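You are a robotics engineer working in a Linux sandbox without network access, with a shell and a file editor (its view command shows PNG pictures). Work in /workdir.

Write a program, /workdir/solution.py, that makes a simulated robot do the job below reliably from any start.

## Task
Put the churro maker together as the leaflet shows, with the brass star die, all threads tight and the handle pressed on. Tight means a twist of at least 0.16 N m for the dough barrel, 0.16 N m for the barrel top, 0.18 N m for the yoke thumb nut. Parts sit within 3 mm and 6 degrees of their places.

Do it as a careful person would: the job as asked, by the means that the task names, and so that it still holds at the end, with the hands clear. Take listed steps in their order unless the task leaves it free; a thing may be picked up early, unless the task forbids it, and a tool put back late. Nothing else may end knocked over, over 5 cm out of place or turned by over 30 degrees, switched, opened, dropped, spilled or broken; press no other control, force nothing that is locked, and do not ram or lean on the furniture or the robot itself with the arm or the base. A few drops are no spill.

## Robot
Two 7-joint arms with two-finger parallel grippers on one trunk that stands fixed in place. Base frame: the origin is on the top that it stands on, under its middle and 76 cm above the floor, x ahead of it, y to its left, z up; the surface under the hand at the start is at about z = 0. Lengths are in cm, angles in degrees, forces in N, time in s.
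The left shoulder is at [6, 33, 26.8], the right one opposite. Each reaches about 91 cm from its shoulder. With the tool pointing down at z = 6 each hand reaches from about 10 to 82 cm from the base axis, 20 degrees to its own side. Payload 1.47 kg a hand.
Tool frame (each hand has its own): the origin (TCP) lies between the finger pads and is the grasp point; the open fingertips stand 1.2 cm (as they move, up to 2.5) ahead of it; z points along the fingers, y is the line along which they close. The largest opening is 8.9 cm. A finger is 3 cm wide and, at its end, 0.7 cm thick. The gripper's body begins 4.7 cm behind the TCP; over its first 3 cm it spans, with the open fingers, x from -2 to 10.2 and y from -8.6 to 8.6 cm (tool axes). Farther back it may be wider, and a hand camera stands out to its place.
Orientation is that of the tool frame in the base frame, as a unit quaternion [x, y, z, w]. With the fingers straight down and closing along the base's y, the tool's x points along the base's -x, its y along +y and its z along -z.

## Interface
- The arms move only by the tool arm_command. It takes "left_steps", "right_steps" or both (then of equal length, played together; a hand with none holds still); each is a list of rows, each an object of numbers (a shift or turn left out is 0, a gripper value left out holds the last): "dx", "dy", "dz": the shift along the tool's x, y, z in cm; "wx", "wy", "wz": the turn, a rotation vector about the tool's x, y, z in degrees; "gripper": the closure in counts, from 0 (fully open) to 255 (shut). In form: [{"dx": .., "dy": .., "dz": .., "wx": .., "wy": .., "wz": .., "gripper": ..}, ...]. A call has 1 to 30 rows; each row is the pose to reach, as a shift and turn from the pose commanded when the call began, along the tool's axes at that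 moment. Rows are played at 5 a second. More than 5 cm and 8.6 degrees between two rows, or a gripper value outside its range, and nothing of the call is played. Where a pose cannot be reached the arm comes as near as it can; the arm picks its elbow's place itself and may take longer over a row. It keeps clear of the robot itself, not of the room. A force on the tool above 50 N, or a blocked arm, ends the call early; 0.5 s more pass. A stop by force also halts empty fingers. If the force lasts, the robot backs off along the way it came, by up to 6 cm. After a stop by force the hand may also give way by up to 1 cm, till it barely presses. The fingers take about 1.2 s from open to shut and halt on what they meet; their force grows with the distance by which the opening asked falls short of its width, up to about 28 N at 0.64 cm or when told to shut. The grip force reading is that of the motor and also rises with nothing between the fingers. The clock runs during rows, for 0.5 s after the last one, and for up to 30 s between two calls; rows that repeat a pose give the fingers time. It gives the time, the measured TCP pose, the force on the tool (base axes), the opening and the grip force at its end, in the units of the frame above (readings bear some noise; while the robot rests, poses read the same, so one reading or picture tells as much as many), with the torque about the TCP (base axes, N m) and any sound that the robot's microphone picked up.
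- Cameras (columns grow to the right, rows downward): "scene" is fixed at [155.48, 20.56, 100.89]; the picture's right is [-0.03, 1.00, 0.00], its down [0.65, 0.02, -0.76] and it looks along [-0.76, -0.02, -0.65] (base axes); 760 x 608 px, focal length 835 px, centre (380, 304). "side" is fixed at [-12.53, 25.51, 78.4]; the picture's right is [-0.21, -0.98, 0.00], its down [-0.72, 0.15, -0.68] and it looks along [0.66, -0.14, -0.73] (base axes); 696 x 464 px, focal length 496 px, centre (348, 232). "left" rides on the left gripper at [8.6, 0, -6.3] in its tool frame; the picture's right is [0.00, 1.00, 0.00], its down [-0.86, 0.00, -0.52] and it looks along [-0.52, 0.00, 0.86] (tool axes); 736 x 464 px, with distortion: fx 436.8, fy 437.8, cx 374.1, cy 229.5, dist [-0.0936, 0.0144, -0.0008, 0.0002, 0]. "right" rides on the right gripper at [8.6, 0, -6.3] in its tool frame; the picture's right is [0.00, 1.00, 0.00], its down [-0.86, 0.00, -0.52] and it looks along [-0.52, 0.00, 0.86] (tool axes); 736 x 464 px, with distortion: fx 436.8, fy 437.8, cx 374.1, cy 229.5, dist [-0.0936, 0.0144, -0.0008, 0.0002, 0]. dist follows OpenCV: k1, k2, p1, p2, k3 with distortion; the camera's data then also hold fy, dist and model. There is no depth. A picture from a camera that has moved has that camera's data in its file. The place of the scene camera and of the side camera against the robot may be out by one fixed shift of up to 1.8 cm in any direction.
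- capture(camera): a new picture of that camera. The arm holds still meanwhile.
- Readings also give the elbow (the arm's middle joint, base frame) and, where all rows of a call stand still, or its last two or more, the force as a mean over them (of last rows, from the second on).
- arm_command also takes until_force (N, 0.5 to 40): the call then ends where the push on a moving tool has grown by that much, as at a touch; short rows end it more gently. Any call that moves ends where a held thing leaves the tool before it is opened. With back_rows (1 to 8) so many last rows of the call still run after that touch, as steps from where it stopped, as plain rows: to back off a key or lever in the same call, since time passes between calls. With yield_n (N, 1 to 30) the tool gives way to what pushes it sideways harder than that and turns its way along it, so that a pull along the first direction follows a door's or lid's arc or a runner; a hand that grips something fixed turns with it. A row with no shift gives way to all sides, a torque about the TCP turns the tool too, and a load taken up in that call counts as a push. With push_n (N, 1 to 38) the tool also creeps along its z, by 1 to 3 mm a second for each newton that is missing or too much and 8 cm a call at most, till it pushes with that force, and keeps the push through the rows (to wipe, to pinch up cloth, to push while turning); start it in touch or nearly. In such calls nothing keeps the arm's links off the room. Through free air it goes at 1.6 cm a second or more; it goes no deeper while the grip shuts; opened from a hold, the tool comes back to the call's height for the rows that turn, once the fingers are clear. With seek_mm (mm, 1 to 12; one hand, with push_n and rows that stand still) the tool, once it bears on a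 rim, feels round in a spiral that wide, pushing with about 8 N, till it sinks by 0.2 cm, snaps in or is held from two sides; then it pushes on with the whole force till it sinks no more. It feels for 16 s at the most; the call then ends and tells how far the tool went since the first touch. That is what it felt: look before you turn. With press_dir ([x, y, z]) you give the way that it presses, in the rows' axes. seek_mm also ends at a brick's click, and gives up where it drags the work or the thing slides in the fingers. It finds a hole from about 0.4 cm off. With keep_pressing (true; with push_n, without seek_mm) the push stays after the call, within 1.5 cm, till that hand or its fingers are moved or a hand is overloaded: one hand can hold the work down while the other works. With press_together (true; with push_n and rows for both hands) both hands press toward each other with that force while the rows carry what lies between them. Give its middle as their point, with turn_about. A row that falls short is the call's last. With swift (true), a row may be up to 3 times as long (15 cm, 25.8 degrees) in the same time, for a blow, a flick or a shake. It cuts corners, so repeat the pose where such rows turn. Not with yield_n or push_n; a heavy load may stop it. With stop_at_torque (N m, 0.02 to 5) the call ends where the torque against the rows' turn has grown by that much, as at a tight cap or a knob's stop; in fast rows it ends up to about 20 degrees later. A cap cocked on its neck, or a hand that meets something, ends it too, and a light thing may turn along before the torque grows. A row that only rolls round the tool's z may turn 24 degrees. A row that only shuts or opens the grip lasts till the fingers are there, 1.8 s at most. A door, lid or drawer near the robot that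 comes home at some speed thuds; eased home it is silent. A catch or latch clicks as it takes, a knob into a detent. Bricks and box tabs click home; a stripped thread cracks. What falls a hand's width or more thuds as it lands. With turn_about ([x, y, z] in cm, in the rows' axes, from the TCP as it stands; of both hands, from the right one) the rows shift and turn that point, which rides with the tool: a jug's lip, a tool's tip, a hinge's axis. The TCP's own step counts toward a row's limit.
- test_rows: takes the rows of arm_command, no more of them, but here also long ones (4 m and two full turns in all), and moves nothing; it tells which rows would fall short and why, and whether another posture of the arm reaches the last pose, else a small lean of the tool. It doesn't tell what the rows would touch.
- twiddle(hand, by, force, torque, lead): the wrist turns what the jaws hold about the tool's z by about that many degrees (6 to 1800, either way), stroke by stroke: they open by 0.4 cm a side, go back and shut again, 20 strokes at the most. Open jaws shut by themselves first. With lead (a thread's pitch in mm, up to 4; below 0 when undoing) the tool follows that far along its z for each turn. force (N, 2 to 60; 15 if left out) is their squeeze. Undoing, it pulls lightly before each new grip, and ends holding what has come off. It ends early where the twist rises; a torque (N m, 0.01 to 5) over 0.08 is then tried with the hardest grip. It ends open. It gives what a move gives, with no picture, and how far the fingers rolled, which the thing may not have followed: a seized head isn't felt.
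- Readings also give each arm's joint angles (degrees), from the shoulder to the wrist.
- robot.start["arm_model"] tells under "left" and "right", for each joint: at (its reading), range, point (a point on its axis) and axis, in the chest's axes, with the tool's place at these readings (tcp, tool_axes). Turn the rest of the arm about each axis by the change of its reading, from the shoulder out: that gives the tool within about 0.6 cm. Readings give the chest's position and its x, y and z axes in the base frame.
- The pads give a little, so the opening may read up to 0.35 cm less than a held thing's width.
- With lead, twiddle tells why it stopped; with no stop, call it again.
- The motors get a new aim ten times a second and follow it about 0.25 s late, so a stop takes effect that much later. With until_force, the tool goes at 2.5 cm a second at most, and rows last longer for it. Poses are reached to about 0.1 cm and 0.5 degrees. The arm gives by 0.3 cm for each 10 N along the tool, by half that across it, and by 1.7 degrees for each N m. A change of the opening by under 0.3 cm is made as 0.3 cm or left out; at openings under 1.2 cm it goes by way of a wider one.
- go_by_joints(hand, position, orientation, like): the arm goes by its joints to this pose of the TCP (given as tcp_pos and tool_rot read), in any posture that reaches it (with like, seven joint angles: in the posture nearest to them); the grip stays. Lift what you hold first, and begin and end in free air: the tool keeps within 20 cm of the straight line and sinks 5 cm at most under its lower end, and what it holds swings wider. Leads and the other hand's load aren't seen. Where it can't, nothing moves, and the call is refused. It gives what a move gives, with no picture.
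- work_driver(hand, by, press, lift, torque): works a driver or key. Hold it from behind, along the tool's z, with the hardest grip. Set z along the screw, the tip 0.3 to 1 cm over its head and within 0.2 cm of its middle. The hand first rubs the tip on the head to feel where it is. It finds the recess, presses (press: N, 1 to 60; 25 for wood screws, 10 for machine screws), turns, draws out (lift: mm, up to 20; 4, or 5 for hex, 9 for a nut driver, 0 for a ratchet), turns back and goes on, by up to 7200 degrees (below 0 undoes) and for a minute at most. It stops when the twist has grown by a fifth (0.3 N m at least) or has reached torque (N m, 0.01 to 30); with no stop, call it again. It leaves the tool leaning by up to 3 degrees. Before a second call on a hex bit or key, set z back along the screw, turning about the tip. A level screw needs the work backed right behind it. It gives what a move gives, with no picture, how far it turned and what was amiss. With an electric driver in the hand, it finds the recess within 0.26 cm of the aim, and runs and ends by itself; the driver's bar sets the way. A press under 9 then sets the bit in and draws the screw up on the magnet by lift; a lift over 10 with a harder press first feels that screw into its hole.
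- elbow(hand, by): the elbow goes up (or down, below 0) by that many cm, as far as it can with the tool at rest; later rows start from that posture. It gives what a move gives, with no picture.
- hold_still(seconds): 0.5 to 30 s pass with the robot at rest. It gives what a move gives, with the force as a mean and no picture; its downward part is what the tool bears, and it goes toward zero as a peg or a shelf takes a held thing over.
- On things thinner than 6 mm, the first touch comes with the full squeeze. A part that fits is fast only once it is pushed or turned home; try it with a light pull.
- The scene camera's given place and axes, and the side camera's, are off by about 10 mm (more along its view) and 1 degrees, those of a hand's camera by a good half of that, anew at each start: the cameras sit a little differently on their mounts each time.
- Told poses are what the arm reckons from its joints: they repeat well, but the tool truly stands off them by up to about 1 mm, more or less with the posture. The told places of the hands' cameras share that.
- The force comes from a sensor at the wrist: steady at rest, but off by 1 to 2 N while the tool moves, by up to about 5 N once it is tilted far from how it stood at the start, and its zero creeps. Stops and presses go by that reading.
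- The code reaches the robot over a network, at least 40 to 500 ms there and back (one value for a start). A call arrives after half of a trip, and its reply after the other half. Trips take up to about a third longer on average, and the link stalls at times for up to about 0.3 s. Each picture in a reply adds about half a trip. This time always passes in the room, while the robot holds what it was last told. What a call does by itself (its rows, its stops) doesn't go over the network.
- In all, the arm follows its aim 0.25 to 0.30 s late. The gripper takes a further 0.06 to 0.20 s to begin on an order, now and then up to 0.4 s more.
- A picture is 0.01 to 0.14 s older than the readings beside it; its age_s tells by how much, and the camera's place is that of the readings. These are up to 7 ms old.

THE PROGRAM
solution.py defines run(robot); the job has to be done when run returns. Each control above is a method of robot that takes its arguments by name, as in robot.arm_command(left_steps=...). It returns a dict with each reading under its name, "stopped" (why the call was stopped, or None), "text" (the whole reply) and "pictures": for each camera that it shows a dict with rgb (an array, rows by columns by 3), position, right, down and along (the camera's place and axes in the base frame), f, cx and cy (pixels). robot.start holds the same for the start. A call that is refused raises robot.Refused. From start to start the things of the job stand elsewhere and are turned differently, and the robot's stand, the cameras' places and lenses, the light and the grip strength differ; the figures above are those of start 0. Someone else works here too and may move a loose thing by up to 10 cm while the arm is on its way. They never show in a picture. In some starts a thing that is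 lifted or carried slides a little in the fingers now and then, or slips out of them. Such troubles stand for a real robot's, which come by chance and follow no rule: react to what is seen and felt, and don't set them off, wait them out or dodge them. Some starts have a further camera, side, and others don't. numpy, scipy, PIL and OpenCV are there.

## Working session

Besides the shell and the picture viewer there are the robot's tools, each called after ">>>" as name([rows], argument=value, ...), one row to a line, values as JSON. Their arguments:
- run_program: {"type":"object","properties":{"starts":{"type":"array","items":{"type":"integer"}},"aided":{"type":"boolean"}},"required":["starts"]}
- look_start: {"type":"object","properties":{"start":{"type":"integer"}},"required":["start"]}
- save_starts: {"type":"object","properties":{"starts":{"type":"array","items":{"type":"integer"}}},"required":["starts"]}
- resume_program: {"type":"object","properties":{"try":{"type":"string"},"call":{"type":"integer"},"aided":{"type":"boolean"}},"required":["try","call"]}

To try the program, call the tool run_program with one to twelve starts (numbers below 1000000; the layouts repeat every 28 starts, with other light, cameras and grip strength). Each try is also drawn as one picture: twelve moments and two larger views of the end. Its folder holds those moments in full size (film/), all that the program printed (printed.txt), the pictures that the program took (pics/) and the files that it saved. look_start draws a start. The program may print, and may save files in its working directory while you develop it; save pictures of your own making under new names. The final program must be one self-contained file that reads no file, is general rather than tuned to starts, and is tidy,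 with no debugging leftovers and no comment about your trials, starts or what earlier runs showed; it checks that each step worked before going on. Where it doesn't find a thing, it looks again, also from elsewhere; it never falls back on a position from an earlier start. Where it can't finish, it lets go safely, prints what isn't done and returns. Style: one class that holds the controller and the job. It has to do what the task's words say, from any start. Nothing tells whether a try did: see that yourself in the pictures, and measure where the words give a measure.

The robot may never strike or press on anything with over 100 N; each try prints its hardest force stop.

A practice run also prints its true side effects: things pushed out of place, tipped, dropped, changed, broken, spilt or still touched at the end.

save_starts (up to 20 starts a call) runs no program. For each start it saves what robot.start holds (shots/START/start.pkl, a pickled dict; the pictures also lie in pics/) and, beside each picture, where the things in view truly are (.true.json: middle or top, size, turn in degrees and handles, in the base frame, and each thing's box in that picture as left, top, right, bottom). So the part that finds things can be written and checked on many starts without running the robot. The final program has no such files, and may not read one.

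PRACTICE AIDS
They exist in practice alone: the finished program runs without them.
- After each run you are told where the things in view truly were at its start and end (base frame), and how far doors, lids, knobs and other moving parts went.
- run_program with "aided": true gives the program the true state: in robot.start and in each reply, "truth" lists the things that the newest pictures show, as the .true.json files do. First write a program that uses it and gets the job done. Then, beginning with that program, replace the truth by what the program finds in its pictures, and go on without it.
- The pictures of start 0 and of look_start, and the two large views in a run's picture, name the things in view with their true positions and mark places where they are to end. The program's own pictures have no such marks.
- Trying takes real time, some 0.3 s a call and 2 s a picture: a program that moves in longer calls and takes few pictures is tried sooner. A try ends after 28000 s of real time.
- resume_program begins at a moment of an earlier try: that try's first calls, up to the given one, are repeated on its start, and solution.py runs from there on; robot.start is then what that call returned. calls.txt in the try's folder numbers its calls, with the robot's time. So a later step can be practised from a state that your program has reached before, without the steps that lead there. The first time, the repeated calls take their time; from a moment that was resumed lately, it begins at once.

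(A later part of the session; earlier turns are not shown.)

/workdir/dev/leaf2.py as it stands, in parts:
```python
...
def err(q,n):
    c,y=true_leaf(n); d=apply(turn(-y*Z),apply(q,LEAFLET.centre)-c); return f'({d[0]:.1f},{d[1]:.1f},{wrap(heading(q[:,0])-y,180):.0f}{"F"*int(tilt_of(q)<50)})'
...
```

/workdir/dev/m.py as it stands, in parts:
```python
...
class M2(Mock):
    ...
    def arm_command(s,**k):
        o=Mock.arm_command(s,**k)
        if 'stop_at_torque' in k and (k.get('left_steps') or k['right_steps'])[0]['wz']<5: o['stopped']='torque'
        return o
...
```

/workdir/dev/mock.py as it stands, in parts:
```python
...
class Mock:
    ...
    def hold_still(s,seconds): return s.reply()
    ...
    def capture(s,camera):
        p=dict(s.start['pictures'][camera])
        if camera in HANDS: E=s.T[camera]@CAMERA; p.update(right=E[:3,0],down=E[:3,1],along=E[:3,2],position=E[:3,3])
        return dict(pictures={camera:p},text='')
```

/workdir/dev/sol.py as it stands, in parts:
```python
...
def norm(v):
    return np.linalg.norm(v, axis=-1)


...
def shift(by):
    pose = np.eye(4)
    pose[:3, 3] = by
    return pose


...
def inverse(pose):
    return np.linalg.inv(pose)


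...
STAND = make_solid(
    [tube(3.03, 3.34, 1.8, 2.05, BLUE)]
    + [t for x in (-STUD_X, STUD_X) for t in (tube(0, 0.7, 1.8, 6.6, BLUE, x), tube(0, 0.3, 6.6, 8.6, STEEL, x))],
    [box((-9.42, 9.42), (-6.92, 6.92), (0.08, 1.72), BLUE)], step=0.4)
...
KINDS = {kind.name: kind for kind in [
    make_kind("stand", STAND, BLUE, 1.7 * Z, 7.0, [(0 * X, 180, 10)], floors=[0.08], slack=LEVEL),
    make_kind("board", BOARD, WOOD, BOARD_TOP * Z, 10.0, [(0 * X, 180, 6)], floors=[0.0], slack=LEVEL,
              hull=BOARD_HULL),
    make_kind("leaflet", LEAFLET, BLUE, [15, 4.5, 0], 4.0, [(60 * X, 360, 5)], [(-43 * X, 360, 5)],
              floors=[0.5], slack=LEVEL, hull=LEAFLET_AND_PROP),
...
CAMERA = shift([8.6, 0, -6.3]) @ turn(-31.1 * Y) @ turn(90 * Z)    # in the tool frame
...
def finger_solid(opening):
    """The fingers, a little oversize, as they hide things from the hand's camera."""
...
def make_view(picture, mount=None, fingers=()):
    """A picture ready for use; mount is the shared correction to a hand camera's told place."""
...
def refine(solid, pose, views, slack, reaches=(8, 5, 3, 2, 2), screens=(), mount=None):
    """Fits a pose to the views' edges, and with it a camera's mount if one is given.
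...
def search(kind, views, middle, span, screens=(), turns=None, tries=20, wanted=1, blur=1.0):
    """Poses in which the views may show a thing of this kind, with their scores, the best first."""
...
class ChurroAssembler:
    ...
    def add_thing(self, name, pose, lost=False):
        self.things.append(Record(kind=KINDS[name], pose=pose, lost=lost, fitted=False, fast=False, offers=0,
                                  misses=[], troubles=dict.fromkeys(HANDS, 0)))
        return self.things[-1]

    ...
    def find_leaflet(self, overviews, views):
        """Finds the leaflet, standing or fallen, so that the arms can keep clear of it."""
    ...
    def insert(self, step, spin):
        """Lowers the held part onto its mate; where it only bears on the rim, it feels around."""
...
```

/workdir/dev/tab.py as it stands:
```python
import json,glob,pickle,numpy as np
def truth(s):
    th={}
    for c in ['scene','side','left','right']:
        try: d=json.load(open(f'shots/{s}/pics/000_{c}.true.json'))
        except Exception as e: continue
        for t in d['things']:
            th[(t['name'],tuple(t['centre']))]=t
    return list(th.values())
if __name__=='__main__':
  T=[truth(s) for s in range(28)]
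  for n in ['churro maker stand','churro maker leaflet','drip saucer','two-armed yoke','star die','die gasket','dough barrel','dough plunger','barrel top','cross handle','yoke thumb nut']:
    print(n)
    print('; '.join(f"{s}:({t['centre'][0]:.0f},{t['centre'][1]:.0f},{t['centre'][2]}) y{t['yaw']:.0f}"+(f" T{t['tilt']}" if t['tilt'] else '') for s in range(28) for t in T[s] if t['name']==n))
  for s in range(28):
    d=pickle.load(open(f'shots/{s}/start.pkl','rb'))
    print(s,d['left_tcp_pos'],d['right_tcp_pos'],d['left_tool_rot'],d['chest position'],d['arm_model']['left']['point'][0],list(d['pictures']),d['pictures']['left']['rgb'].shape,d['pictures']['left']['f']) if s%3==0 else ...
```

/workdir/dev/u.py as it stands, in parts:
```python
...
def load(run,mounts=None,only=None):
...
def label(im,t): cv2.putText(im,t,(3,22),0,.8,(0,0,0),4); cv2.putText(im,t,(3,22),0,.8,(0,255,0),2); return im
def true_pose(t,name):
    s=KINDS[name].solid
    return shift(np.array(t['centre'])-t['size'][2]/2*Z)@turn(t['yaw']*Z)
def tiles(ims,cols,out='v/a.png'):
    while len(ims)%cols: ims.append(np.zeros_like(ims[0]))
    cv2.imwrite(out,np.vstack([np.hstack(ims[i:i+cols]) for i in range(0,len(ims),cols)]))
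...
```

```bash
cd /workdir && cat > solution.py <<'E'
def run(robot):
    for _ in range(3):
        robot.capture(camera="scene")
        robot.capture(camera="side")
        print([l for l in robot.hold_still(seconds=2)["text"].splitlines() if "heard" in l])
E
```

```text
(no output)
```

>>> resume_program(try="037_start465", call=231)

```text
start 465: the program ran to its end; ended at 462 s after 9 calls; force stops 0; side effects: cp nut1 is still touched; picture: runs/038_start465/film.png
truly, at the start (base frame, cm): churro maker stand middle [51.4, 12.1, 4.4], turned 35.0 degrees; drip saucer middle [34.4, 3.5, 1.7], turned 39.0 degrees; two-armed yoke middle [20.4, 5.7, 1.8], turned -130.0 degrees; star die middle [33.8, -13.7, 2.5], turned -142.0 degrees; die gasket middle [26.6, -2.7, 1.9], turned 39.0 degrees; dough plunger middle [65.4, 32.6, 8.2], turned 133.0 degrees; yoke thumb nut middle [73.7, 19.6, 2.0], turned 107.0 degrees; yoke thumb nut middle [75.1, 48.4, 1.2], turned 126.0 degrees; dough barrel middle [79.1, 34.8, 3.5], turned 42.0 degrees; barrel top middle [82.8, 26.6, 2.0], turned 59.0 degrees; cross handle middle [76.1, 41.4, 2.0], turned -156.0 degrees; plain die middle [40.7, -4.3, 2.6], turned 39.0 degrees; churro die board middle [29.9, 1.2, 1.2], turned 39.0 degrees; churro maker leaflet middle [35.4, 48.9, 13.3], turned 40.0 degrees
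truly, at the end (base frame, cm): churro maker stand middle [51.4, 12.1, 4.4], turned 35.0 degrees; drip saucer middle [51.4, 12.1, 2.6], turned -30.0 degrees; two-armed yoke middle [51.5, 12.1, 7.5], turned -145.0 degrees; star die middle [33.8, -13.7, 2.5], turned -142.0 degrees; die gasket middle [26.6, -2.7, 1.9], turned 39.0 degrees; dough plunger middle [65.4, 32.6, 8.2], turned 133.0 degrees; yoke thumb nut middle [46.3, 8.6, 8.7], turned 141.0 degrees; yoke thumb nut middle [35.0, 4.8, 17.1], turned -158.0 degrees; dough barrel middle [78.8, 35.2, 3.4], turned 106.0 degrees; barrel top middle [82.8, 26.6, 2.0], turned 59.0 degrees; cross handle middle [76.1, 41.4, 2.0], turned -156.0 degrees; plain die middle [40.7, -4.3, 2.6], turned 39.0 degrees; churro die board middle [29.9, 1.2, 1.2], turned 39.0 degrees
[]
[]
[]
```

>>> resume_program(try="037_start465", call=236)

```text
start 465: the program ran to its end; ended at 470 s after 9 calls; force stops 0; side effects: cp left is still touched; picture: runs/039_start465/film.png
truly, at the start (base frame, cm): churro maker stand middle [51.4, 12.1, 4.4], turned 35.0 degrees; drip saucer middle [34.4, 3.5, 1.7], turned 39.0 degrees; two-armed yoke middle [20.4, 5.7, 1.8], turned -130.0 degrees; star die middle [33.8, -13.7, 2.5], turned -142.0 degrees; die gasket middle [26.6, -2.7, 1.9], turned 39.0 degrees; dough plunger middle [65.4, 32.6, 8.2], turned 133.0 degrees; yoke thumb nut middle [73.7, 19.6, 2.0], turned 107.0 degrees; yoke thumb nut middle [75.1, 48.4, 1.2], turned 126.0 degrees; dough barrel middle [79.1, 34.8, 3.5], turned 42.0 degrees; barrel top middle [82.8, 26.6, 2.0], turned 59.0 degrees; cross handle middle [76.1, 41.4, 2.0], turned -156.0 degrees; plain die middle [40.7, -4.3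, 2.6], turned 39.0 degrees; churro die board middle [29.9, 1.2, 1.2], turned 39.0 degrees; churro maker leaflet middle [35.4, 48.9, 13.3], turned 40.0 degrees
truly, at the end (base frame, cm): churro maker stand middle [51.4, 12.1, 4.4], turned 35.0 degrees; drip saucer middle [51.4, 12.1, 2.6], turned -30.0 degrees; two-armed yoke middle [51.5, 12.1, 7.5], turned -145.0 degrees; star die middle [33.8, -13.7, 2.5], turned -142.0 degrees; dough plunger middle [65.4, 32.6, 8.2], turned 133.0 degrees; yoke thumb nut middle [46.3, 8.6, 8.7], turned 141.0 degrees; yoke thumb nut middle [34.9, 4.7, 2.0], turned -158.0 degrees; dough barrel middle [78.8, 35.2, 3.4], turned 106.0 degrees; barrel top middle [82.8, 26.6, 2.0], turned 59.0 degrees; cross handle middle [76.1, 41.4, 2.0], turned -156.0 degrees; churro die board middle [29.9, 1.2, 1.2], turned 39.0 degrees; plain die middle [40.7, -4.3, 2.5], turned 39.0 degrees
[]
[]
[]
```

```bash
cd /workdir && cat runs/037_start465/pics/271_left.json; echo; cat runs/037_start465/pics/278_left.json
```

```text
{"position": [35.07, 1.66, 16.62], "right": [1.0, -0.0001, 0.0021], "down": [0.0009, -0.8742, -0.4856], "along": [0.0019, 0.4856, -0.8742], "f": 436.8, "cx": 374.1, "cy": 229.5, "fy": 437.8, "dist": [-0.0936, 0.0144, -0.0008, 0.0002, 0], "model": "radial", "age_s": 0.029}
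{"position": [37.82, 12.82, 19.17], "right": [0.9432, -0.332, 0.0038], "down": [-0.2857, -0.8059, 0.5186], "along": [-0.1691, -0.4903, -0.855], "f": 436.8, "cx": 374.1, "cy": 229.5, "fy": 437.8, "dist": [-0.0936, 0.0144, -0.0008, 0.0002, 0], "model": "radial", "age_s": 0.034}
```

```bash
cd /workdir && ls runs/039_start465/pics && python3 - <<'E'
import cv2,glob,numpy as np
s=sorted(glob.glob('runs/039_start465/pics/*scene.png'))[-1]; d=sorted(glob.glob('runs/039_start465/pics/*side.png'))[-1]
a=cv2.imread(s); b=cv2.imread(d); b=cv2.copyMakeBorder(b,0,max(a.shape[0]-b.shape[0],0),0,0,0); a=cv2.copyMakeBorder(a,0,max(b.shape[0]-a.shape[0],0),0,0,0)
cv2.imwrite('/tmp/p.png',np.hstack([a,b]))
E
```

```text
278_scene.json
278_scene.png
279_side.json
279_side.png
281_scene.json
281_scene.png
282_side.json
282_side.png
284_scene.json
284_scene.png
285_side.json
285_side.png
```

View /tmp/p.png

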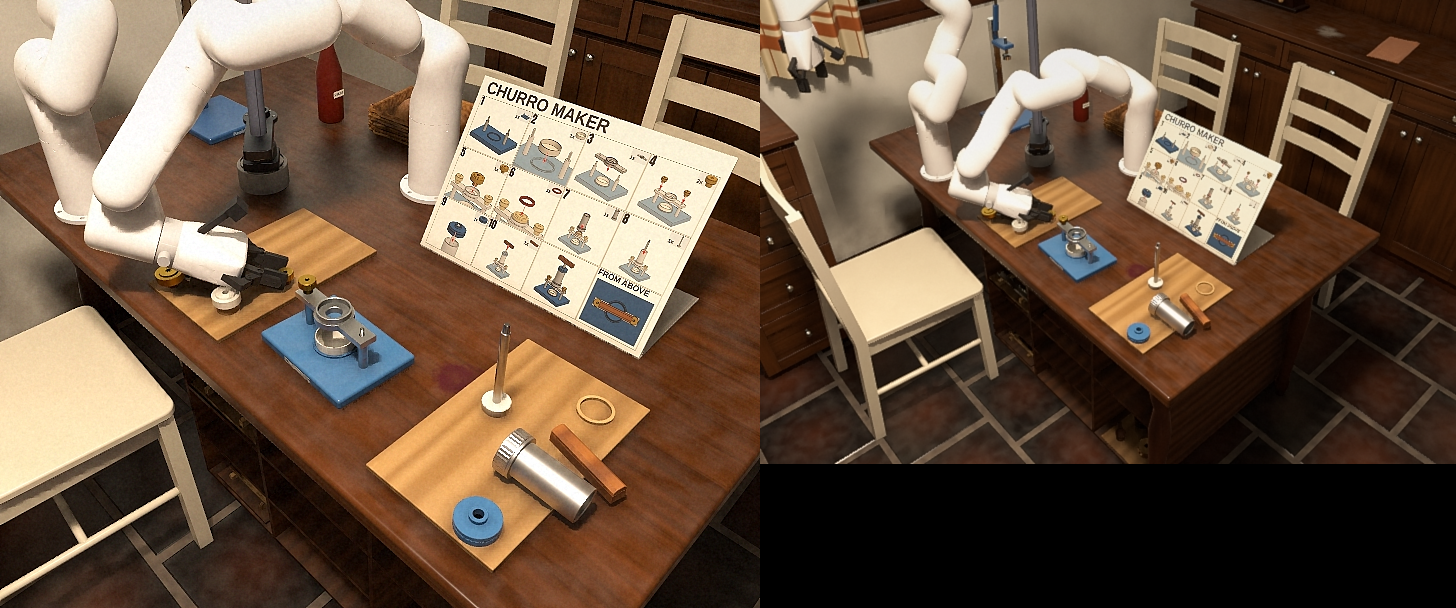

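```bash
cd /workdir && sed -n '/^def solve/,$p' src/c_robot.py && cat > solution.py <<'E'
def run(robot):
    s=robot.start; print(s["left_tcp_pos"],s["left_tool_rot"],s["left_joint angles"],s["left_contact_force"],s["left_torque"],s["left_opening"])
    for i in range(10):
        r=robot.arm_command(left_steps=[{"dz":-0.5}])
        c=robot.capture(camera="scene")
        print(r["left_tcp_pos"],r["left_contact_force"],[t.get("middle") for t in c["truth"] if t["name"]=="star die"])
E
```

```text
def solve(arm, tools, first=None):
    """Postures for a stack of tool poses, and which of them reach: elbow up, or with the first joint as given."""
    offset = tools[:, :3, 3] - 20 * tools[:, :3, 2] - arm.point[0]
    joints = np.tile([0.0, 10, 0, 100, 0, 60, 0], (len(tools), 1))
    joints[:, 0] = heading(offset) * arm.side
    low, high = arm.limits + [[6], [-6]]
    low[[1, 2, 3, 4, 6]] = -42, -50, 28, -120, -1e4    # the upper arm never leans far back
    high[[2, 4, 6]] = 50, 120, 1e4
    ease = np.array([1, 1, 0.3, 1, 0.8, 1, 2])
    if arm.flipped:    # the elbow then leans outward, which keeps the first and third joints off their stops
        first = np.minimum(joints[:, 0] - 12, -6)
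    if first is not None:
        joints[:, 0], ease[[0, 2]], low[2], high[2] = first, (0, 1), -80, 80
    now, _, axes = forward(arm, joints)
    joints[:, 6] = np.degrees(np.arctan2((np.cross(now[:, :3, 0], tools[:, :3, 0]) * axes[:, 6]).sum(1)
                                         + (np.cross(now[:, :3, 1], tools[:, :3, 1]) * axes[:, 6]).sum(1),
                                         (now[:, :3, :2] * tools[:, :3, :2]).sum((1, 2))))
    for step in range(26):
        if step < 18:
            joints[:, [2, 4]] *= 0.75
        now, points, axes = forward(arm, joints)
        error = np.c_[(tools - now)[:, :3, 3] / 20,
                      np.radians(turn_of(tools[:, :3, :3] @ now[:, :3, :3].transpose(0, 2, 1)))]
        rates = np.concatenate([np.cross(axes, now[:, None, :3, 3] - points) / 20, axes], 2) * ease[:, None]
        gram = rates.transpose(0, 2, 1) @ rates + 1e-3 * np.eye(6)
        change = np.degrees(rates @ np.linalg.solve(gram, error[..., None]))[..., 0] * ease
        change *= 30 / np.maximum(abs(change).max(1, keepdims=True), 30)
        joints = np.clip(joints + change, low, high)
    joints[:, 6] = wrap(joints[:, 6])
    joints[:, 1] *= -1 if arm.flipped else 1
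    return joints + arm.flipped * FLIP, (norm(error) < 0.005) & (abs(joints[:, 6]) < 166)


def link_balls(arm, joints, balls):
    """Centres and radii of balls that ride on the arm's links."""
    _, points, axes = forward(arm, joints)
    link, (x, y, z) = balls[:, 0].astype(int), balls[:, 1:4].T[..., None]
    across, along = axes[:, link | 1], axes[:, (link + 1) & ~1] * arm.side
    return points[:, link] + x * np.cross(across, along) + y * arm.side * across + z * along, balls[:, 4]


def body_balls(arm, joints, riders):
    """Centres and radii of balls that fill the arm, with riders: balls given in the tool frame."""
    balls = np.vstack([(0, 0, -19, 4.3), *riders])
    centres, radii = link_balls(arm, joints, ARM_BALLS)
    return np.concatenate([apply(forward(arm, joints)[0], balls[:, :3]), centres], 1), np.r_[balls[:, 3], radii]


def awkwardness(joints):
    """A cost for a stretched or folded arm and for a twisted, straight or wound-up wrist."""
    return (ramp(joints[:, 3], 60, 30) + ramp(joints[:, 3], 155, 175) + ramp(joints[:, 1], -25, -45)
            + abs(joints[:, 4]) / 90 + ramp(joints[:, 5], 25, 0) + ramp(abs(joints[:, 6]), 130, 170))


def make_row(values=(), opening=None):
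    row = dict(zip(("dx", "dy", "dz", "wx", "wy", "wz"), map(float, values)))
    if opening is not None:
        row["gripper"] = float(255 * ramp(opening, FULL_OPENING, 0))
    return row


# ---------------------------------------------------------------- grasps

SPARE = 1.2    # how much wider than a part the fingers open
SPINS = 24
FINE_PLACES = list(product((0, -1, 1), (0.5, *np.linspace(0, 1, 12))))


@lru_cache(maxsize=2)
def grasps_of(name):
    """Tool poses in a part's frame and their costs, by band, lean, fine place and spin about its axis."""
    leans = np.arange(-165, 181, 15)
    spins = np.array([turn(a * Z) for a in np.arange(SPINS) * 360 / SPINS])
    poses = np.empty((len(BANDS[name]), len(leans), len(FINE_PLACES), SPINS, 4, 4))
    costs = np.full(poses.shape[:4], np.inf)
    for index in np.ndindex(poses.shape[:3]):
        grip, lean, (aside, share) = BANDS[name][index[0]], leans[index[1]], FINE_PLACES[index[2]]
        length, tip, reach = grip.top - grip.bottom, tip_ahead(grip.width), 1.4 - 2.5 * grip.margin
        depth = 0.2 - length / 2 + share * (length + 0.3)
        pose = turn(lean * Y) @ POINT_DOWN @ shift([aside * reach, 0, depth - tip])
        poses[index] = spins @ grip.pose @ pose
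        x, _, z = apply(inverse(pose), np.linspace(-Z, Z, 30) * length / 2).T
        margin = grip.margin * (0.4 + abs(np.sin(np.radians(lean))))
        covered = length * np.mean(np.minimum(1.5 - abs(x), tip - z) > margin)
        if covered > 0.2:
            cost = 0.15 * abs(aside) + 1.5 * ramp(covered, min(0.9 * length, 2.2), 0.2) ** 2 + 0.1 * share
            costs[index][::1 if grip.is_round else SPINS // 2] = cost
    for grip, pose, cost in zip(BANDS[name], poses, costs):
        usable, balls = np.isfinite(cost), gripper_balls(grip.width)
        gaps = tool_gaps(pose[usable], balls + (balls[:, 3:] > 1) * [0, 0, 0, 0.3], [(KINDS[name].solid, np.eye(4))])
        cost[usable] += np.where(gaps < -0.05, np.inf, 0)
    return poses, costs


def unsteadiness(name):
    """A cost for the grasps in which a part swings between the pads as it is pushed onto its seat."""
    off_centre = np.array([grip.pose[0, 3] != 0 for grip in BANDS[name]])
    return 3.0 * (off_centre[:, None, None, None] | (tilt_of(grasps_of(name)[0]) < 160))


def settlings(thing, step):
    """How a part may move as the fingers shut: not at all, or, if it is a bar, by rolling to suit their slant."""
    onto_face = -wrap(heading(thing.pose[2, 2:0:-1]), 90)
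    rolls = [0] if step.is_round else [0, onto_face] if abs(onto_face) > 8 else [0, -26, 26]
    return [turned(np.eye(4), roll * X, thing.kind.solid.centre) for roll in rolls]


def standoff(solid, grasp):
    """The shift back along the tool that takes the fingertips clear of a part."""
    x, _, z = apply(inverse(grasp), solid.cloud).T
    return shift(-max(4.5 - z[abs(x) < 4].min(initial=0), 5.5) * Z)
```

>>> resume_program(try="037_start465", call=236, aided=true)

```text
start 465: the program ran to its end; ended at 472 s after 20 calls; force stops 0; side effects: none; picture: runs/040_start465/film.png
truly, at the start (base frame, cm): churro maker stand middle [51.4, 12.1, 4.4], turned 35.0 degrees; drip saucer middle [34.4, 3.5, 1.7], turned 39.0 degrees; two-armed yoke middle [20.4, 5.7, 1.8], turned -130.0 degrees; star die middle [33.8, -13.7, 2.5], turned -142.0 degrees; die gasket middle [26.6, -2.7, 1.9], turned 39.0 degrees; dough plunger middle [65.4, 32.6, 8.2], turned 133.0 degrees; yoke thumb nut middle [73.7, 19.6, 2.0], turned 107.0 degrees; yoke thumb nut middle [75.1, 48.4, 1.2], turned 126.0 degrees; dough barrel middle [79.1, 34.8, 3.5], turned 42.0 degrees; barrel top middle [82.8, 26.6, 2.0], turned 59.0 degrees; cross handle middle [76.1, 41.4, 2.0], turned -156.0 degrees; plain die middle [40.7, -4.3, 2.6], turned 39.0 degrees; churro die board middle [29.9, 1.2, 1.2], turned 39.0 degrees; churro maker leaflet middle [35.4, 48.9, 13.3], turned 40.0 degrees
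truly, at the end (base frame, cm): churro maker stand middle [51.4, 12.1, 4.4], turned 35.0 degrees; drip saucer middle [51.4, 12.1, 2.6], turned -30.0 degrees; two-armed yoke middle [51.5, 12.1, 7.5], turned -145.0 degrees; star die middle [33.8, -14.4, 2.5], turned -146.0 degrees; dough plunger middle [65.4, 32.6, 8.2], turned 133.0 degrees; yoke thumb nut middle [46.3, 8.6, 8.7], turned 141.0 degrees; yoke thumb nut middle [34.9, 4.7, 2.0], turned -158.0 degrees; dough barrel middle [78.8, 35.2, 3.4], turned 106.0 degrees; barrel top middle [82.8, 26.6, 2.0], turned 59.0 degrees; cross handle middle [76.1, 41.4, 2.0], turned -156.0 degrees; plain die middle [40.7, -4.3, 2.6], turned 39.0 degrees; churro die board middle [29.9, 1.2, 1.2], turned 39.0 degrees
[34.95, 2.55, 3.6] [0.586, 0.592, 0.394, -0.387] [65.5, 56.2, -4.3, 79.4, -24.2, 106.1, 158.9] [0.5, 0.8, -0.2] [-0.01, 0.05, 0.06] 3.73
[34.91, 2.14, 3.88] [0.7, 0.7, -0.4] [None]
[34.97, 1.69, 4.05] [0.7, 0.8, -0.4] [None]
[34.97, 1.23, 4.17] [0.5, 1.3, -0.1] [None]
[34.91, 0.73, 4.41] [0.2, 1.1, -0.6] [None]
[35.0, 0.31, 4.58] [0.7, 0.8, -0.2] [None]
[34.93, -0.19, 4.77] [0.2, 1.6, 0.4] [None]
[34.89, -0.64, 4.95] [0.6, 0.6, -0.1] [None]
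[34.95, -1.12, 5.17] [0.4, 0.6, -0.3] [None]
[34.92, -1.58, 5.35] [0.7, 0.7, -0.3] [None]
[34.9, -2.01, 5.6] [0.8, 0.2, -0.5] [None]
```

```bash
cd /workdir; cat dev/trace.py | head -80; cat dev/leaf3.py; cat dev/u.py; cat dev/ed.py; ls runs | grep -E "start(19|47|75|103|131|159|187|215|243|271|299|327|355)$"
```

```text
_TN={'stand':'churro maker stand','leaflet':'churro maker leaflet','plain die':'plain die','drip saucer':'drip saucer','yoke':'two-armed yoke','thumb nut':'yoke thumb nut','star die':'star die','gasket':'die gasket','barrel':'dough barrel','plunger':'dough plunger','barrel top':'barrel top','handle':'cross handle','board':' board'}
def _err(c,kind,pose):
    L=[t for n,l in c.robot.truth.items() if n.endswith(_TN[kind.name]) for t in l]; p=apply(pose,kind.solid.centre); s=f'{kind.name} at{p} tilt{tilt_of(pose):.1f}'
    if c.stand and norm((pose-c.stand.pose)[:2,3])<10: s+=f' rel{(inverse(c.stand.pose)@pose)[:3,3]}'
    if not L: return s
    t=min(L,key=lambda t:norm(p-t['centre'])); return s+f" err{p-t['centre']} ttilt{t['tilt']}"
_S=[]
def _hook():
    C=ChurroAssembler; G=globals()
    def wrapm(name,after):
        f=getattr(C,name)
        def g(c,*a,**k):
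            n=len(_S); r=f(c,*a,**k); t=after(c,r,*a)
            print(f'@{c.robot.n} t{c.robot.clock:.0f} {name}:',t,np.array(_S[n:][:12]))
            c.robot.log.append(('state',dict(what=name,n=c.robot.n,hand=c.hand,mounts={h:m.copy() for h,m in c.mounts.items()},held=c.held and(c.held.thing.kind.name,c.held.pose.copy()),fixtures=[([h[0] for h in HOLDERS].index(s) if False else next(i for i,h in enumerate(HOLDERS) if h[0] is s),p) for s,p in c.fixtures[3:]],things=[dict(vars(t),kind=t.kind.name,pose=t.pose.copy()) for t in c.things]),''))
            return r
        setattr(C,name,g)
    def wrapf(name,get):
        f=G[name]
        def g(*a,**k): r=f(*a,**k); _S.append(get(r)); return r
        G[name]=g
    wrapf('best_fit',lambda r:r[0]); wrapf('search',lambda r:r[0][0] if r else -1)
    wrapm('survey',lambda c,r:f'fix{len(c.fixtures)-3} '+''.join(f'\n S {_err(c,t.kind,t.pose)} {"LOST"*bool(t.lost)}' for t in c.things)+f'\n S {np.array(_S[-42:-24])}')
    wrapm('calibrate_closely',lambda c,r,*v:f'{c.mounts[c.hand][:3,3]} {turn_of(c.mounts[c.hand])} '+_err(c,c.stand.kind,c.stand.pose))
    wrapm('inspect',lambda c,r,t:f'={r:.2f} '+_err(c,t.kind,t.pose)+' LOST'*bool(t.lost))
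    wrapm('seek',lambda c,r,t,s:f'{s} '+_err(c,t.kind,t.pose)+' LOST'*bool(t.lost))
    wrapm('plan',lambda c,r,t,*s:'NONE' if np.isinf(r.cost) else f'{r.hand}{" FLIP"*r.flipped} cost{r.cost:.2f} lean{180-tilt_of(r.grasp):.0f}/{180-tilt_of(t.pose@r.grasp):.0f} g{r.grasp[:3,3]} {"seat" if r.goal.is_seat else r.goal.pose[:3,3]}')
    wrapm('reach_for',lambda c,r,t,*a:_err(c,t.kind,t.pose))
    wrapm('refit_held',lambda c,r,v:f'{c.held.pose[:3,3]} ax{np.degrees(c.held.pose[:2,2])} '+_err(c,c.held.thing.kind,c.tool@c.held.pose))
    wrapm('line_up',lambda c,r,s,*a:f'seat{r[:2,3]} off{(r-c.seat(s,0))[:2,3]}')
    wrapm('insert',lambda c,r,s,*a:f'{r} z{(c.tool@c.held.pose)[2,3]:.2f}')
    wrapm('screw',lambda c,r,t,s:t.fast); wrapm('press_on',lambda c,r,t,s:t.fast); wrapm('centre_on',lambda c,r,t,s:''); wrapm('put_down',lambda c,r,p:''); wrapm('recover',lambda c,r:''); wrapm('do_step',lambda c,r,*s:'')
_hook()
run=recorded(run)
from leaf2 import *
from mock import Mock
for run in sys.argv[1:]:
    run=run[5:]; O,V=first_views(run); n=int(run.split('start')[1])%28
    st=true_pose([t for t in truth(n) if t['name'].endswith('stand')][0],'stand')
    for v in O:
        for _,p in search(KINDS['stand'],[v],45*X,70,tries=5,blur=1.5):
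            if norm((st-p)[:3,3])<7: v.told=shift((st-p)[:3,3])@v.told
    c=ChurroAssembler(Mock(n)); c.stand=c.add_thing('stand',st); t0=time.process_time()
    try: r=c.find_leaflet(O,V)
    except LookupError: r='OVER'
    print(f'{run[9:]}/{n}',r if r!=True else '',err(c.things[-1].pose,n),f'{time.process_time()-t0:.0f}s',flush=True)
    if len(sys.argv)==2: tiles([cv2.resize(dots(bgr(v),trace(LEAFLET,c.things[-1].pose,v).pixels,r=30),(400,270)) for v in O+V],4)
import os,sys; os.chdir('/workdir'); sys.path.insert(0,'/workdir/dev')
os.environ.setdefault('OMP_NUM_THREADS','1'); os.environ.setdefault('OPENBLAS_NUM_THREADS','1')
import glob
_src=''.join(open(f).read() for f in sorted(glob.glob('src/[a-z]_*.py')))
if not os.path.exists('dev/sol.py') or open('dev/sol.py').read()!=_src: open('dev/sol.py','w').write(_src)
import sol; from sol import *
import pickle,json,time
from tab import truth; from mont import mont
cv2.setNumThreads(1)
np.set_printoptions(precision=2,suppress=True,linewidth=190)
def start(s): return pickle.load(open(f'shots/{s}/start.pkl','rb'))
def bgr(v): return np.ascontiguousarray((v.image[...,::-1]>>8).astype(np.uint8))
def dots(im,uv,c=(0,255,0),r=14):
    for a in uv: cv2.circle(im,(int(a[0]*16),int(a[1]*16)),r,c,-1,cv2.LINE_AA,4)
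    return im
def zoom(v,solid,pose,text='',screens=(),W=400,pad=12):
    uv=trace(solid,pose,v,screens).pixels; al=project(v,apply(pose,solid.cloud)).clip(0,v.size)
    c=(al.min(0)+al.max(0))/2; S=W/2/((al.max(0)-al.min(0)).max()/2+pad)
    im=cv2.warpAffine(bgr(v),np.array([[S,0,W/2-S*c[0]],[0,S,W/2-S*c[1]]]),(W,W),flags=cv2.INTER_CUBIC)
    dots(im,(uv-c)*S+W/2); cv2.putText(im,text,(3,16),0,.55,(0,0,0),3); cv2.putText(im,text,(3,16),0,.55,(0,255,255)); return im
TN={'stand':'churro maker stand','leaflet':'churro maker leaflet','plain die':'plain die','drip saucer':'drip saucer','yoke':'two-armed yoke','thumb nut':'yoke thumb nut','star die':'star die','gasket':'die gasket','barrel':'dough barrel','plunger':'dough plunger','barrel top':'barrel top','handle':'cross handle','board':' board'}
def near_truth(T,name,pose):
    c=apply(pose,KINDS[name].solid.centre); L=[t for t in T if t['name'].endswith(TN[name])]
    if not L: return None,np.full(3,np.nan)
    t=min(L,key=lambda t:norm(c-t['centre'])); return t,c-t['centre']
def records(run):
    L=[]
    for f in sorted(glob.glob(f'runs/{run}/rec*.pkl')): L+=pickle.load(open(f,'rb'))
    return L
def unpack(o): return dict(o,pictures={k:dict(p,rgb=cv2.imdecode(p['rgb'],1)) for k,p in o['pictures'].items()})
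def tool_of(o,h):
    T=shift(o[h+'_tcp_pos']); T[:3,:3]=Rotation.from_quat(o[h+'_tool_rot']).as_matrix(); return T
def load(run,mounts=None,only=None):
    mounts={h:np.eye(4) for h in HANDS} if mounts is None else mounts; V=[]; T={}
    for n,(name,k,o) in enumerate(records(run)):
        if isinstance(o,str): continue
        if 'left_tcp_pos' in o: st=o
        for t in o.get('truth') or []: T[(t['name'],tuple(t['centre']))]=t
        if name=='capture' and (only is None or n in only):
            h=k['camera']; p=unpack(o)['pictures'][h]
            v=make_view(p,mounts[h],[(finger_solid(st[h+'_opening']),tool_of(st,h))]) if h in HANDS else make_view(p)
            v.hand=h; v.n=n; v.truth=o.get('truth'); v.state=st; V.append(v)
    return V,list(T.values()),mounts
def label(im,t): cv2.putText(im,t,(3,22),0,.8,(0,0,0),4); cv2.putText(im,t,(3,22),0,.8,(0,255,0),2); return im
def true_pose(t,name):
    s=KINDS[name].solid
    return shift(np.array(t['centre'])-t['size'][2]/2*Z)@turn(t['yaw']*Z)
def tiles(ims,cols,out='v/a.png'):
    while len(ims)%cols: ims.append(np.zeros_like(ims[0]))
    cv2.imwrite(out,np.vstack([np.hstack(ims[i:i+cols]) for i in range(0,len(ims),cols)]))
def events(run,what=None,upto=10**9,frm=0):
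    """(state, views since the previous state) for each traced event; things as Records, solids list"""
    V=[];n=0;E=[]
    for f in sorted(glob.glob(f'runs/{run}/rec*.pkl')):
      for name,k,o in pickle.load(open(f,'rb')):
        if name=='state':
            if (what is None or k['what'] in what) and k['n']>=frm:
                e=Record(**k); e.things=[Record(**dict(t,kind=KINDS[t['kind']])) for t in k['things']]; e.raw=[x for x in V[-8:]]; e.fix=[(HOLDERS[i][0],p) for i,p in k['fixtures']]; e.st=st; E.append(e)
            continue
        n+=k.get('n0',0) if name=='start' else 1
        if n>upto: return E
        if isinstance(o,str): continue
        if 'left_tcp_pos' in o: st={a:b for a,b in o.items() if a!='pictures'}
        if name=='capture' and k['camera'] in HANDS: V.append((n,k['camera'],o,st))
    return E
def views_of(e,count=3):
    R=[]
    for n,h,o,st in e.raw[-count:]:
        v=make_view(unpack(o)['pictures'][h],e.mounts[h],[(finger_solid(st[h+'_opening']),tool_of(st,h))]); v.n=n; v.truth=o.get('truth'); v.state=st; v.hand=h; R.append(v)
    return R
def screens_of(e,t): return e.fix+[(o.kind.hull,o.pose) for o in e.things if o is not t and not o.lost]
def subject(e):
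    V=views_of(e); p=np.mean([(v.fingers[0][1]@shift(11*Z))[:3,3] for v in V],0)
    return min([t for t in e.things if not t.fitted and t.kind.slack is LOOSE],key=lambda t:norm((apply(t.pose,t.kind.solid.centre)-p)[:2])),V
def ev(s,n):
    d=pickle.load(open(f'/tmp/i_{s}_{n}.pkl','rb')); e=Record(**d); e.things=[Record(**dict(t,kind=KINDS[t['kind']])) for t in d['things']]; e.fix=[(HOLDERS[i][0],p) for i,p in d['fixtures']]; return e
def ctl(e,s=0):
    from mock import Mock
    r=Mock(s%28); c=ChurroAssembler(r); c.things=e.things; c.stand=e.things[0]; c.fixtures+=e.fix; c.unseen_height=0.; c.hand=e.hand; c.state=e.st; c.mounts=e.mounts; return c
def last_state(run,upto=10**9):
    S=None
    for f in sorted(glob.glob(f'runs/{run}/rec*.pkl')):
        for name,k,o in pickle.load(open(f,'rb')):
            if name=='state':
                if k['n']<=upto: S=dict(k,st=st)
            elif not isinstance(o,str) and 'left_tcp_pos' in o: st={a:b for a,b in o.items() if a!='pictures'}
    return S
def cached(run,upto=10**9):
    f=f'/tmp/s_{run}_{upto}.pkl'
    if not os.path.exists(f): pickle.dump(last_state(run,upto),open(f,'wb'))
    d=pickle.load(open(f,'rb')); e=Record(**d); e.things=[Record(**dict(t,kind=KINDS[t['kind']])) for t in d['things']]; e.fix=[(HOLDERS[i][0],p) for i,p in d['fixtures']]
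    return ctl(e,int(run.split('start')[1]))
def why(c,t):
    name=t.kind.name; G,C=grasps_of(name); print(name,t.pose[:3,[0,2,3]].T.ravel()); f=lambda:(C+c.grasp_costs(t,t.pose,LIFT)).min()
    for c.hand in HANDS:
        s=f'  {c.hand} {f():.1f}'; al=c.things
        if np.isinf(f()):
            c.things=[t]; s+=f' alone {f():.1f}'
            for o in al*bool(np.isfinite(f())):
                c.things=[x for x in al if x is not o]; v=f(); s+=f' -{o.kind.name} {v:.1f}'*bool(np.isfinite(v))
        c.things=al; print(s)
    c.hand='left'; print('  spots',np.array(c.free_spots(t,3)).round().tolist())
def show(c,name,i=0):
    t=[x for x in c.named(name) if not x.fitted][i]; st=[s for s in STEPS if s.name==name][0]; t0=time.time(); p=c.plan(t,st)
    print(name,t.pose[:3,3],p.hand,round(p.cost,2),end=' ')
    if np.isfinite(p.cost):
        T=t.pose@p.settle@p.grasp; d=copy(c); d.hand=p.hand; print('lean',round(180-tilt_of(T)),'g',p.grasp[:3,3],'settle',turn_of(p.settle)[0],'goal',p.goal.is_seat,p.goal.pose[:3,3],'sh',d.shoulder_gaps(solve(d.arm,T[None])[0]),end='')
    print(' cpu',round(time.time()-t0,1),np.array(c.free_spots(t,3)).round().tolist()); return p
import glob
def rep(old,new,count=1):
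    hits=[f for f in sorted(glob.glob('/workdir/src/*.py')) if old in open(f).read()]
    n=sum(open(f).read().count(old) for f in hits)
    if n!=count: print('!! MATCHES',n,'for',old[:70].strip()); return
    for f in hits: s=open(f).read(); open(f,'w').write(s.replace(old,new))
def redef(text):
    """replace the function/method of the same name"""
    import re
    text=text.strip('\n')+'\n'; ind,name=re.match(r'( *)def (\w+)',text).groups()
    for f in sorted(glob.glob('/workdir/src/*.py')):
        s=open(f).read(); m=re.search(rf'^{ind}def {name}\(.*\n(?:\n*{ind} .*\n)*',s,re.M)
        if m: open(f,'w').write(s[:m.start()]+text+s[m.end():]); return
    print('!! NO DEF',name)
019_start103
021_start47
025_start243
031_start355
032_start355
033_start355
```

```bash
cd /workdir && cat dev/leaf2.py; ls runs/037_start467/pics | grep png | head -32 | tr '\n' ' '; python3 -c "
import sys; sys.path.insert(0,'dev')
from u import *
print([t for t in truth(19) if 'leaflet' in t['name']])
fs=[f for f in sorted(glob.glob('runs/037_start467/pics/*.png')) if '/000' not in f][:16]
tiles([label(cv2.resize(cv2.imread(f),(400,260)),os.path.basename(f)[:-4]) for f in fs],4,'/tmp/p.png')
"
```

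```text
from leaf import *
def true_leaf(n):
    t=([t for t in truth(n) if t['name'].endswith('leaflet')] or [dict(centre=[22.1,17.1,13.3],yaw=81)])[0]; return np.array(t['centre']),t['yaw']
PATCH=make_solid(boxes=LEAFLET.boxes[1:],step=.5)
def err(q,n):
    c,y=true_leaf(n); d=apply(turn(-y*Z),apply(q,LEAFLET.centre)-c); return f'({d[0]:.1f},{d[1]:.1f},{wrap(heading(q[:,0])-y,180):.0f}{"F"*int(tilt_of(q)<50)})'
if __name__=='__main__':
  for run in sys.argv[1:]:
    run=run[5:]; O,V=first_views(run); kind=KINDS['leaflet']; n=int(run.split('start')[1])%28; t0=time.process_time()
    st=true_pose([t for t in truth(n) if t['name'].endswith('stand')][0],'stand'); mid=st[:3,3]
    for v in O:
        for _,p in search(KINDS['stand'],[v],45*X,70,tries=5,blur=1.5):
            if norm((st-p)[:3,3])<7: v.told=shift((st-p)[:3,3])@v.told
    fits=[]; t0=time.process_time()
    for turns,g in product((kind.usual,kind.unusual),[[v] for v in O]+[V]):
        for s,p in search(kind,g,mid,60,[(STAND,st)],turns=turns,tries=10,blur=2)[:3]:
            for first in (O+V,V):
              q=p=refine(LEAFLET,p,first,LEVEL,(25,18,12,8,5,3,3,2)); fits.append((score(LEAFLET,q,O,blur=3,doubt=.1),score(LEAFLET,q,V,doubt=.1,blur=1.5),q,score(PATCH,q,O+V,blur=3),p))
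    fits.sort(key=lambda f:-f[0]-f[1]-f[3]); b=fits[0]; o=[f for f in fits if norm((f[2]-b[2])[:3,3])>2][0]
    print(f'{run[9:]}/{n}',f'{(b[0]+b[1]+b[3])*33:.0f}>{(o[0]+o[1]+o[3])*33:.0f}{err(b[2],n)}',*[f'{f[0]*100:.0f}+{f[1]*100:.0f}+{f[3]*100:.0f}{err(f[2],n)}' for f in(b,o)],sum(norm((f[2]-b[2])[:3,3])<2 for f in fits),f'cpu{time.process_time()-t0:.0f}',flush=True)
000_left.png 000_right.png 000_scene.png 000_side.png 006_scene.png 007_side.png 009_left.png 012_left.png 014_left.png 017_left.png 019_left.png 022_left.png 025_left.png 027_left.png 030_left.png 033_left.png 035_left.png 038_left.png 040_left.png 043_left.png 045_left.png 048_left.png 050_left.png 053_left.png 055_left.png 058_left.png 061_left.png 063_left.png 066_left.png 069_left.png 072_left.png 074_left.png [{'name': 'churro maker leaflet', 'centre': [58.3, 20.4, 9.0], 'size': [42.0, 19.3, 26.5], 'yaw': 68.0, 'tilt': 106, 'foot_top_z': [-3.9, 21.8], 'box': [502, 65, 756, 480]}]
```

View /tmp/p.png

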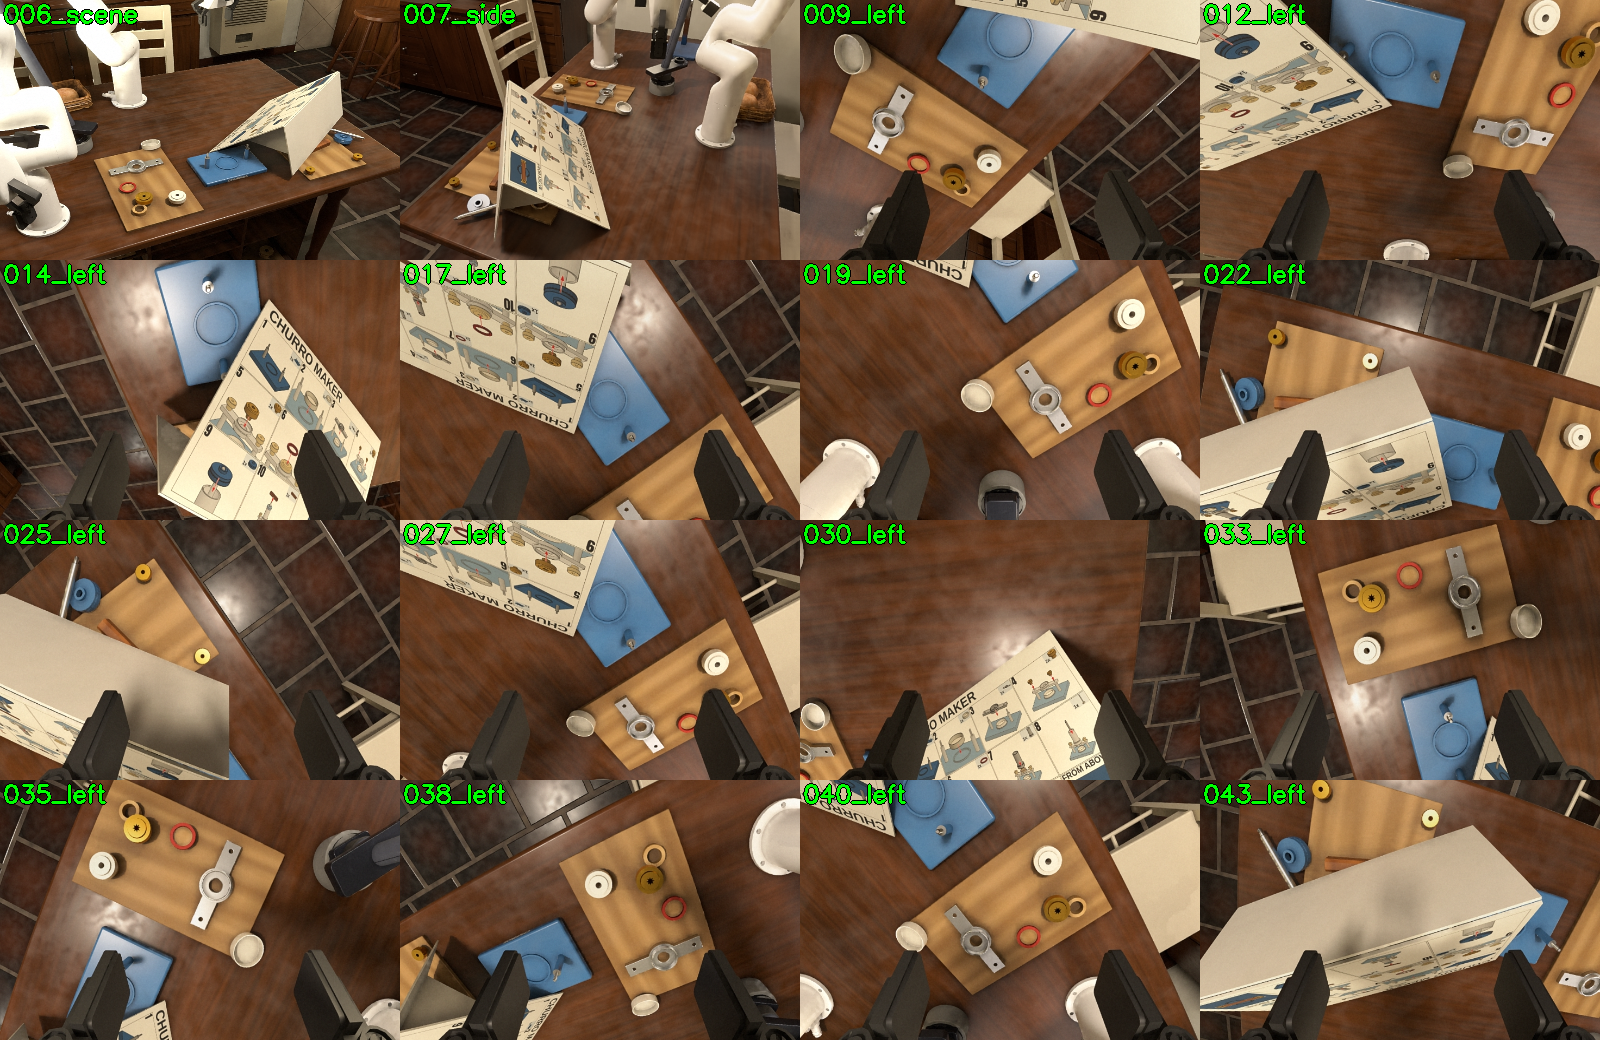

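```bash
cd /workdir && cat > dev/leaf4.py <<'E'
from leaf2 import *
from mock import Mock
def pic_views(run,count):
    O,V=[],[]; mount=np.eye(4)
    for f in [f for f in sorted(glob.glob(f'runs/{run}/pics/*.png'),key=lambda f:int(os.path.basename(f).split('_')[0])) if '/000_' not in f]:
        p=json.load(open(f[:-3]+'json')); p['rgb']=cv2.imread(f)[...,::-1]
        if 'left' in f[-9:] or 'right' in f[-10:]:
            v=make_view(p,mount); v.fingers=[(finger_solid(8.9),v.told@inverse(CAMERA))]; V.append(v)
            if len(V)==count: break
        else: O.append(make_view(p))
    return O,V,mount
if __name__=='__main__':
  for run in sys.argv[1:]:
    run=run[5:]; O,V,mount=pic_views(run,9); n=int(run.split('start')[1])%28
    st=true_pose([t for t in truth(n) if t['name'].endswith('stand')][0],'stand')
    for v in O:
        for _,p in search(KINDS['stand'],[v],45*X,70,tries=5,blur=1.5):
            if norm((st-p)[:3,3])<7: v.told=shift((st-p)[:3,3])@v.told
    refine(STAND,st,V[:3],[.05,.05,.03,.1,.1,.5],(20,14,10,8,5,3,2,2),mount=mount)
    out=[]
    for k in (6,9):
        c=ChurroAssembler(Mock(n)); c.stand=c.add_thing('stand',st); got=[]
        def mx(*a,**kw):
            r=max(*a,**kw)
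            if kw.get('default')==(0,None): got.append(r)
            return r
        sol.max=mx
        try: r=c.find_leaflet(O,V[:k])
        except LookupError: r='OVER'
        out+=[k,r,round(float(got[0][0]),2),err(got[0][1],n)]
        if r: break
    print(f'{run}/{n}',len(O),*out,flush=True)
E
(python3 dev/leaf4.py runs/037_start467 runs/036_start* > /tmp/l1.txt 2>&1 &  python3 dev/leaf4.py runs/025_start243 runs/019_start103 $(ls -d runs/037_start* | grep -v 467) > /tmp/l2.txt 2>&1; wait); cat /tmp/l1.txt /tmp/l2.txt
```

```text
037_start467/19 2 6 False 0.29 (-4.2,-1.3,-13) 9 False 0.27 (-4.0,-1.2,-13)
036_start448/0 2 6 True 0.68 (0.2,-2.0,-0)
036_start449/1 2 6 True 0.65 (-0.1,-1.5,-1)
036_start450/2 2 6 True 0.65 (0.0,-2.3,1)
036_start451/3 2 6 True 0.47 (0.0,-2.0,-0)
036_start452/4 2 6 True 0.75 (0.1,-2.1,0)
036_start453/5 2 6 True 0.65 (0.3,-2.1,-0)
036_start454/6 2 6 True 0.72 (-0.1,-2.1,1)
036_start455/7 2 6 True 0.78 (0.1,-2.2,-0)
036_start456/8 2 6 True 0.64 (0.1,-2.3,-0)
036_start457/9 2 6 True 0.66 (0.1,-2.3,-0)
036_start458/10 2 6 True 0.64 (-0.2,-2.2,-0)
036_start459/11 2 6 True 0.73 (0.3,-2.2,1)
025_start243/19 2 6 OVER 0.41 (-0.0,1.3,1F)
019_start103/19 2 6 OVER 0.39 (0.4,0.1,1F)
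037_start460/12 2 6 True 0.71 (-0.1,-2.0,-0)
037_start461/13 2 6 True 0.65 (0.1,-2.2,-0)
037_start462/14 2 6 True 0.69 (0.1,-2.1,0)
037_start463/15 2 6 True 0.67 (-0.2,-2.1,0)
037_start464/16 2 6 True 0.59 (0.6,-1.4,0)
037_start465/17 2 6 True 0.68 (0.1,-2.4,1)
037_start466/18 2 6 True 0.63 (0.2,-2.0,-0)
037_start468/20 2 6 True 0.64 (0.2,-2.0,1)
037_start469/21 2 6 True 0.74 (0.2,-2.2,0)
037_start470/22 2 6 True 0.72 (-0.0,-2.1,-0)
037_start471/23 2 6 True 0.63 (0.4,-1.7,0)
```

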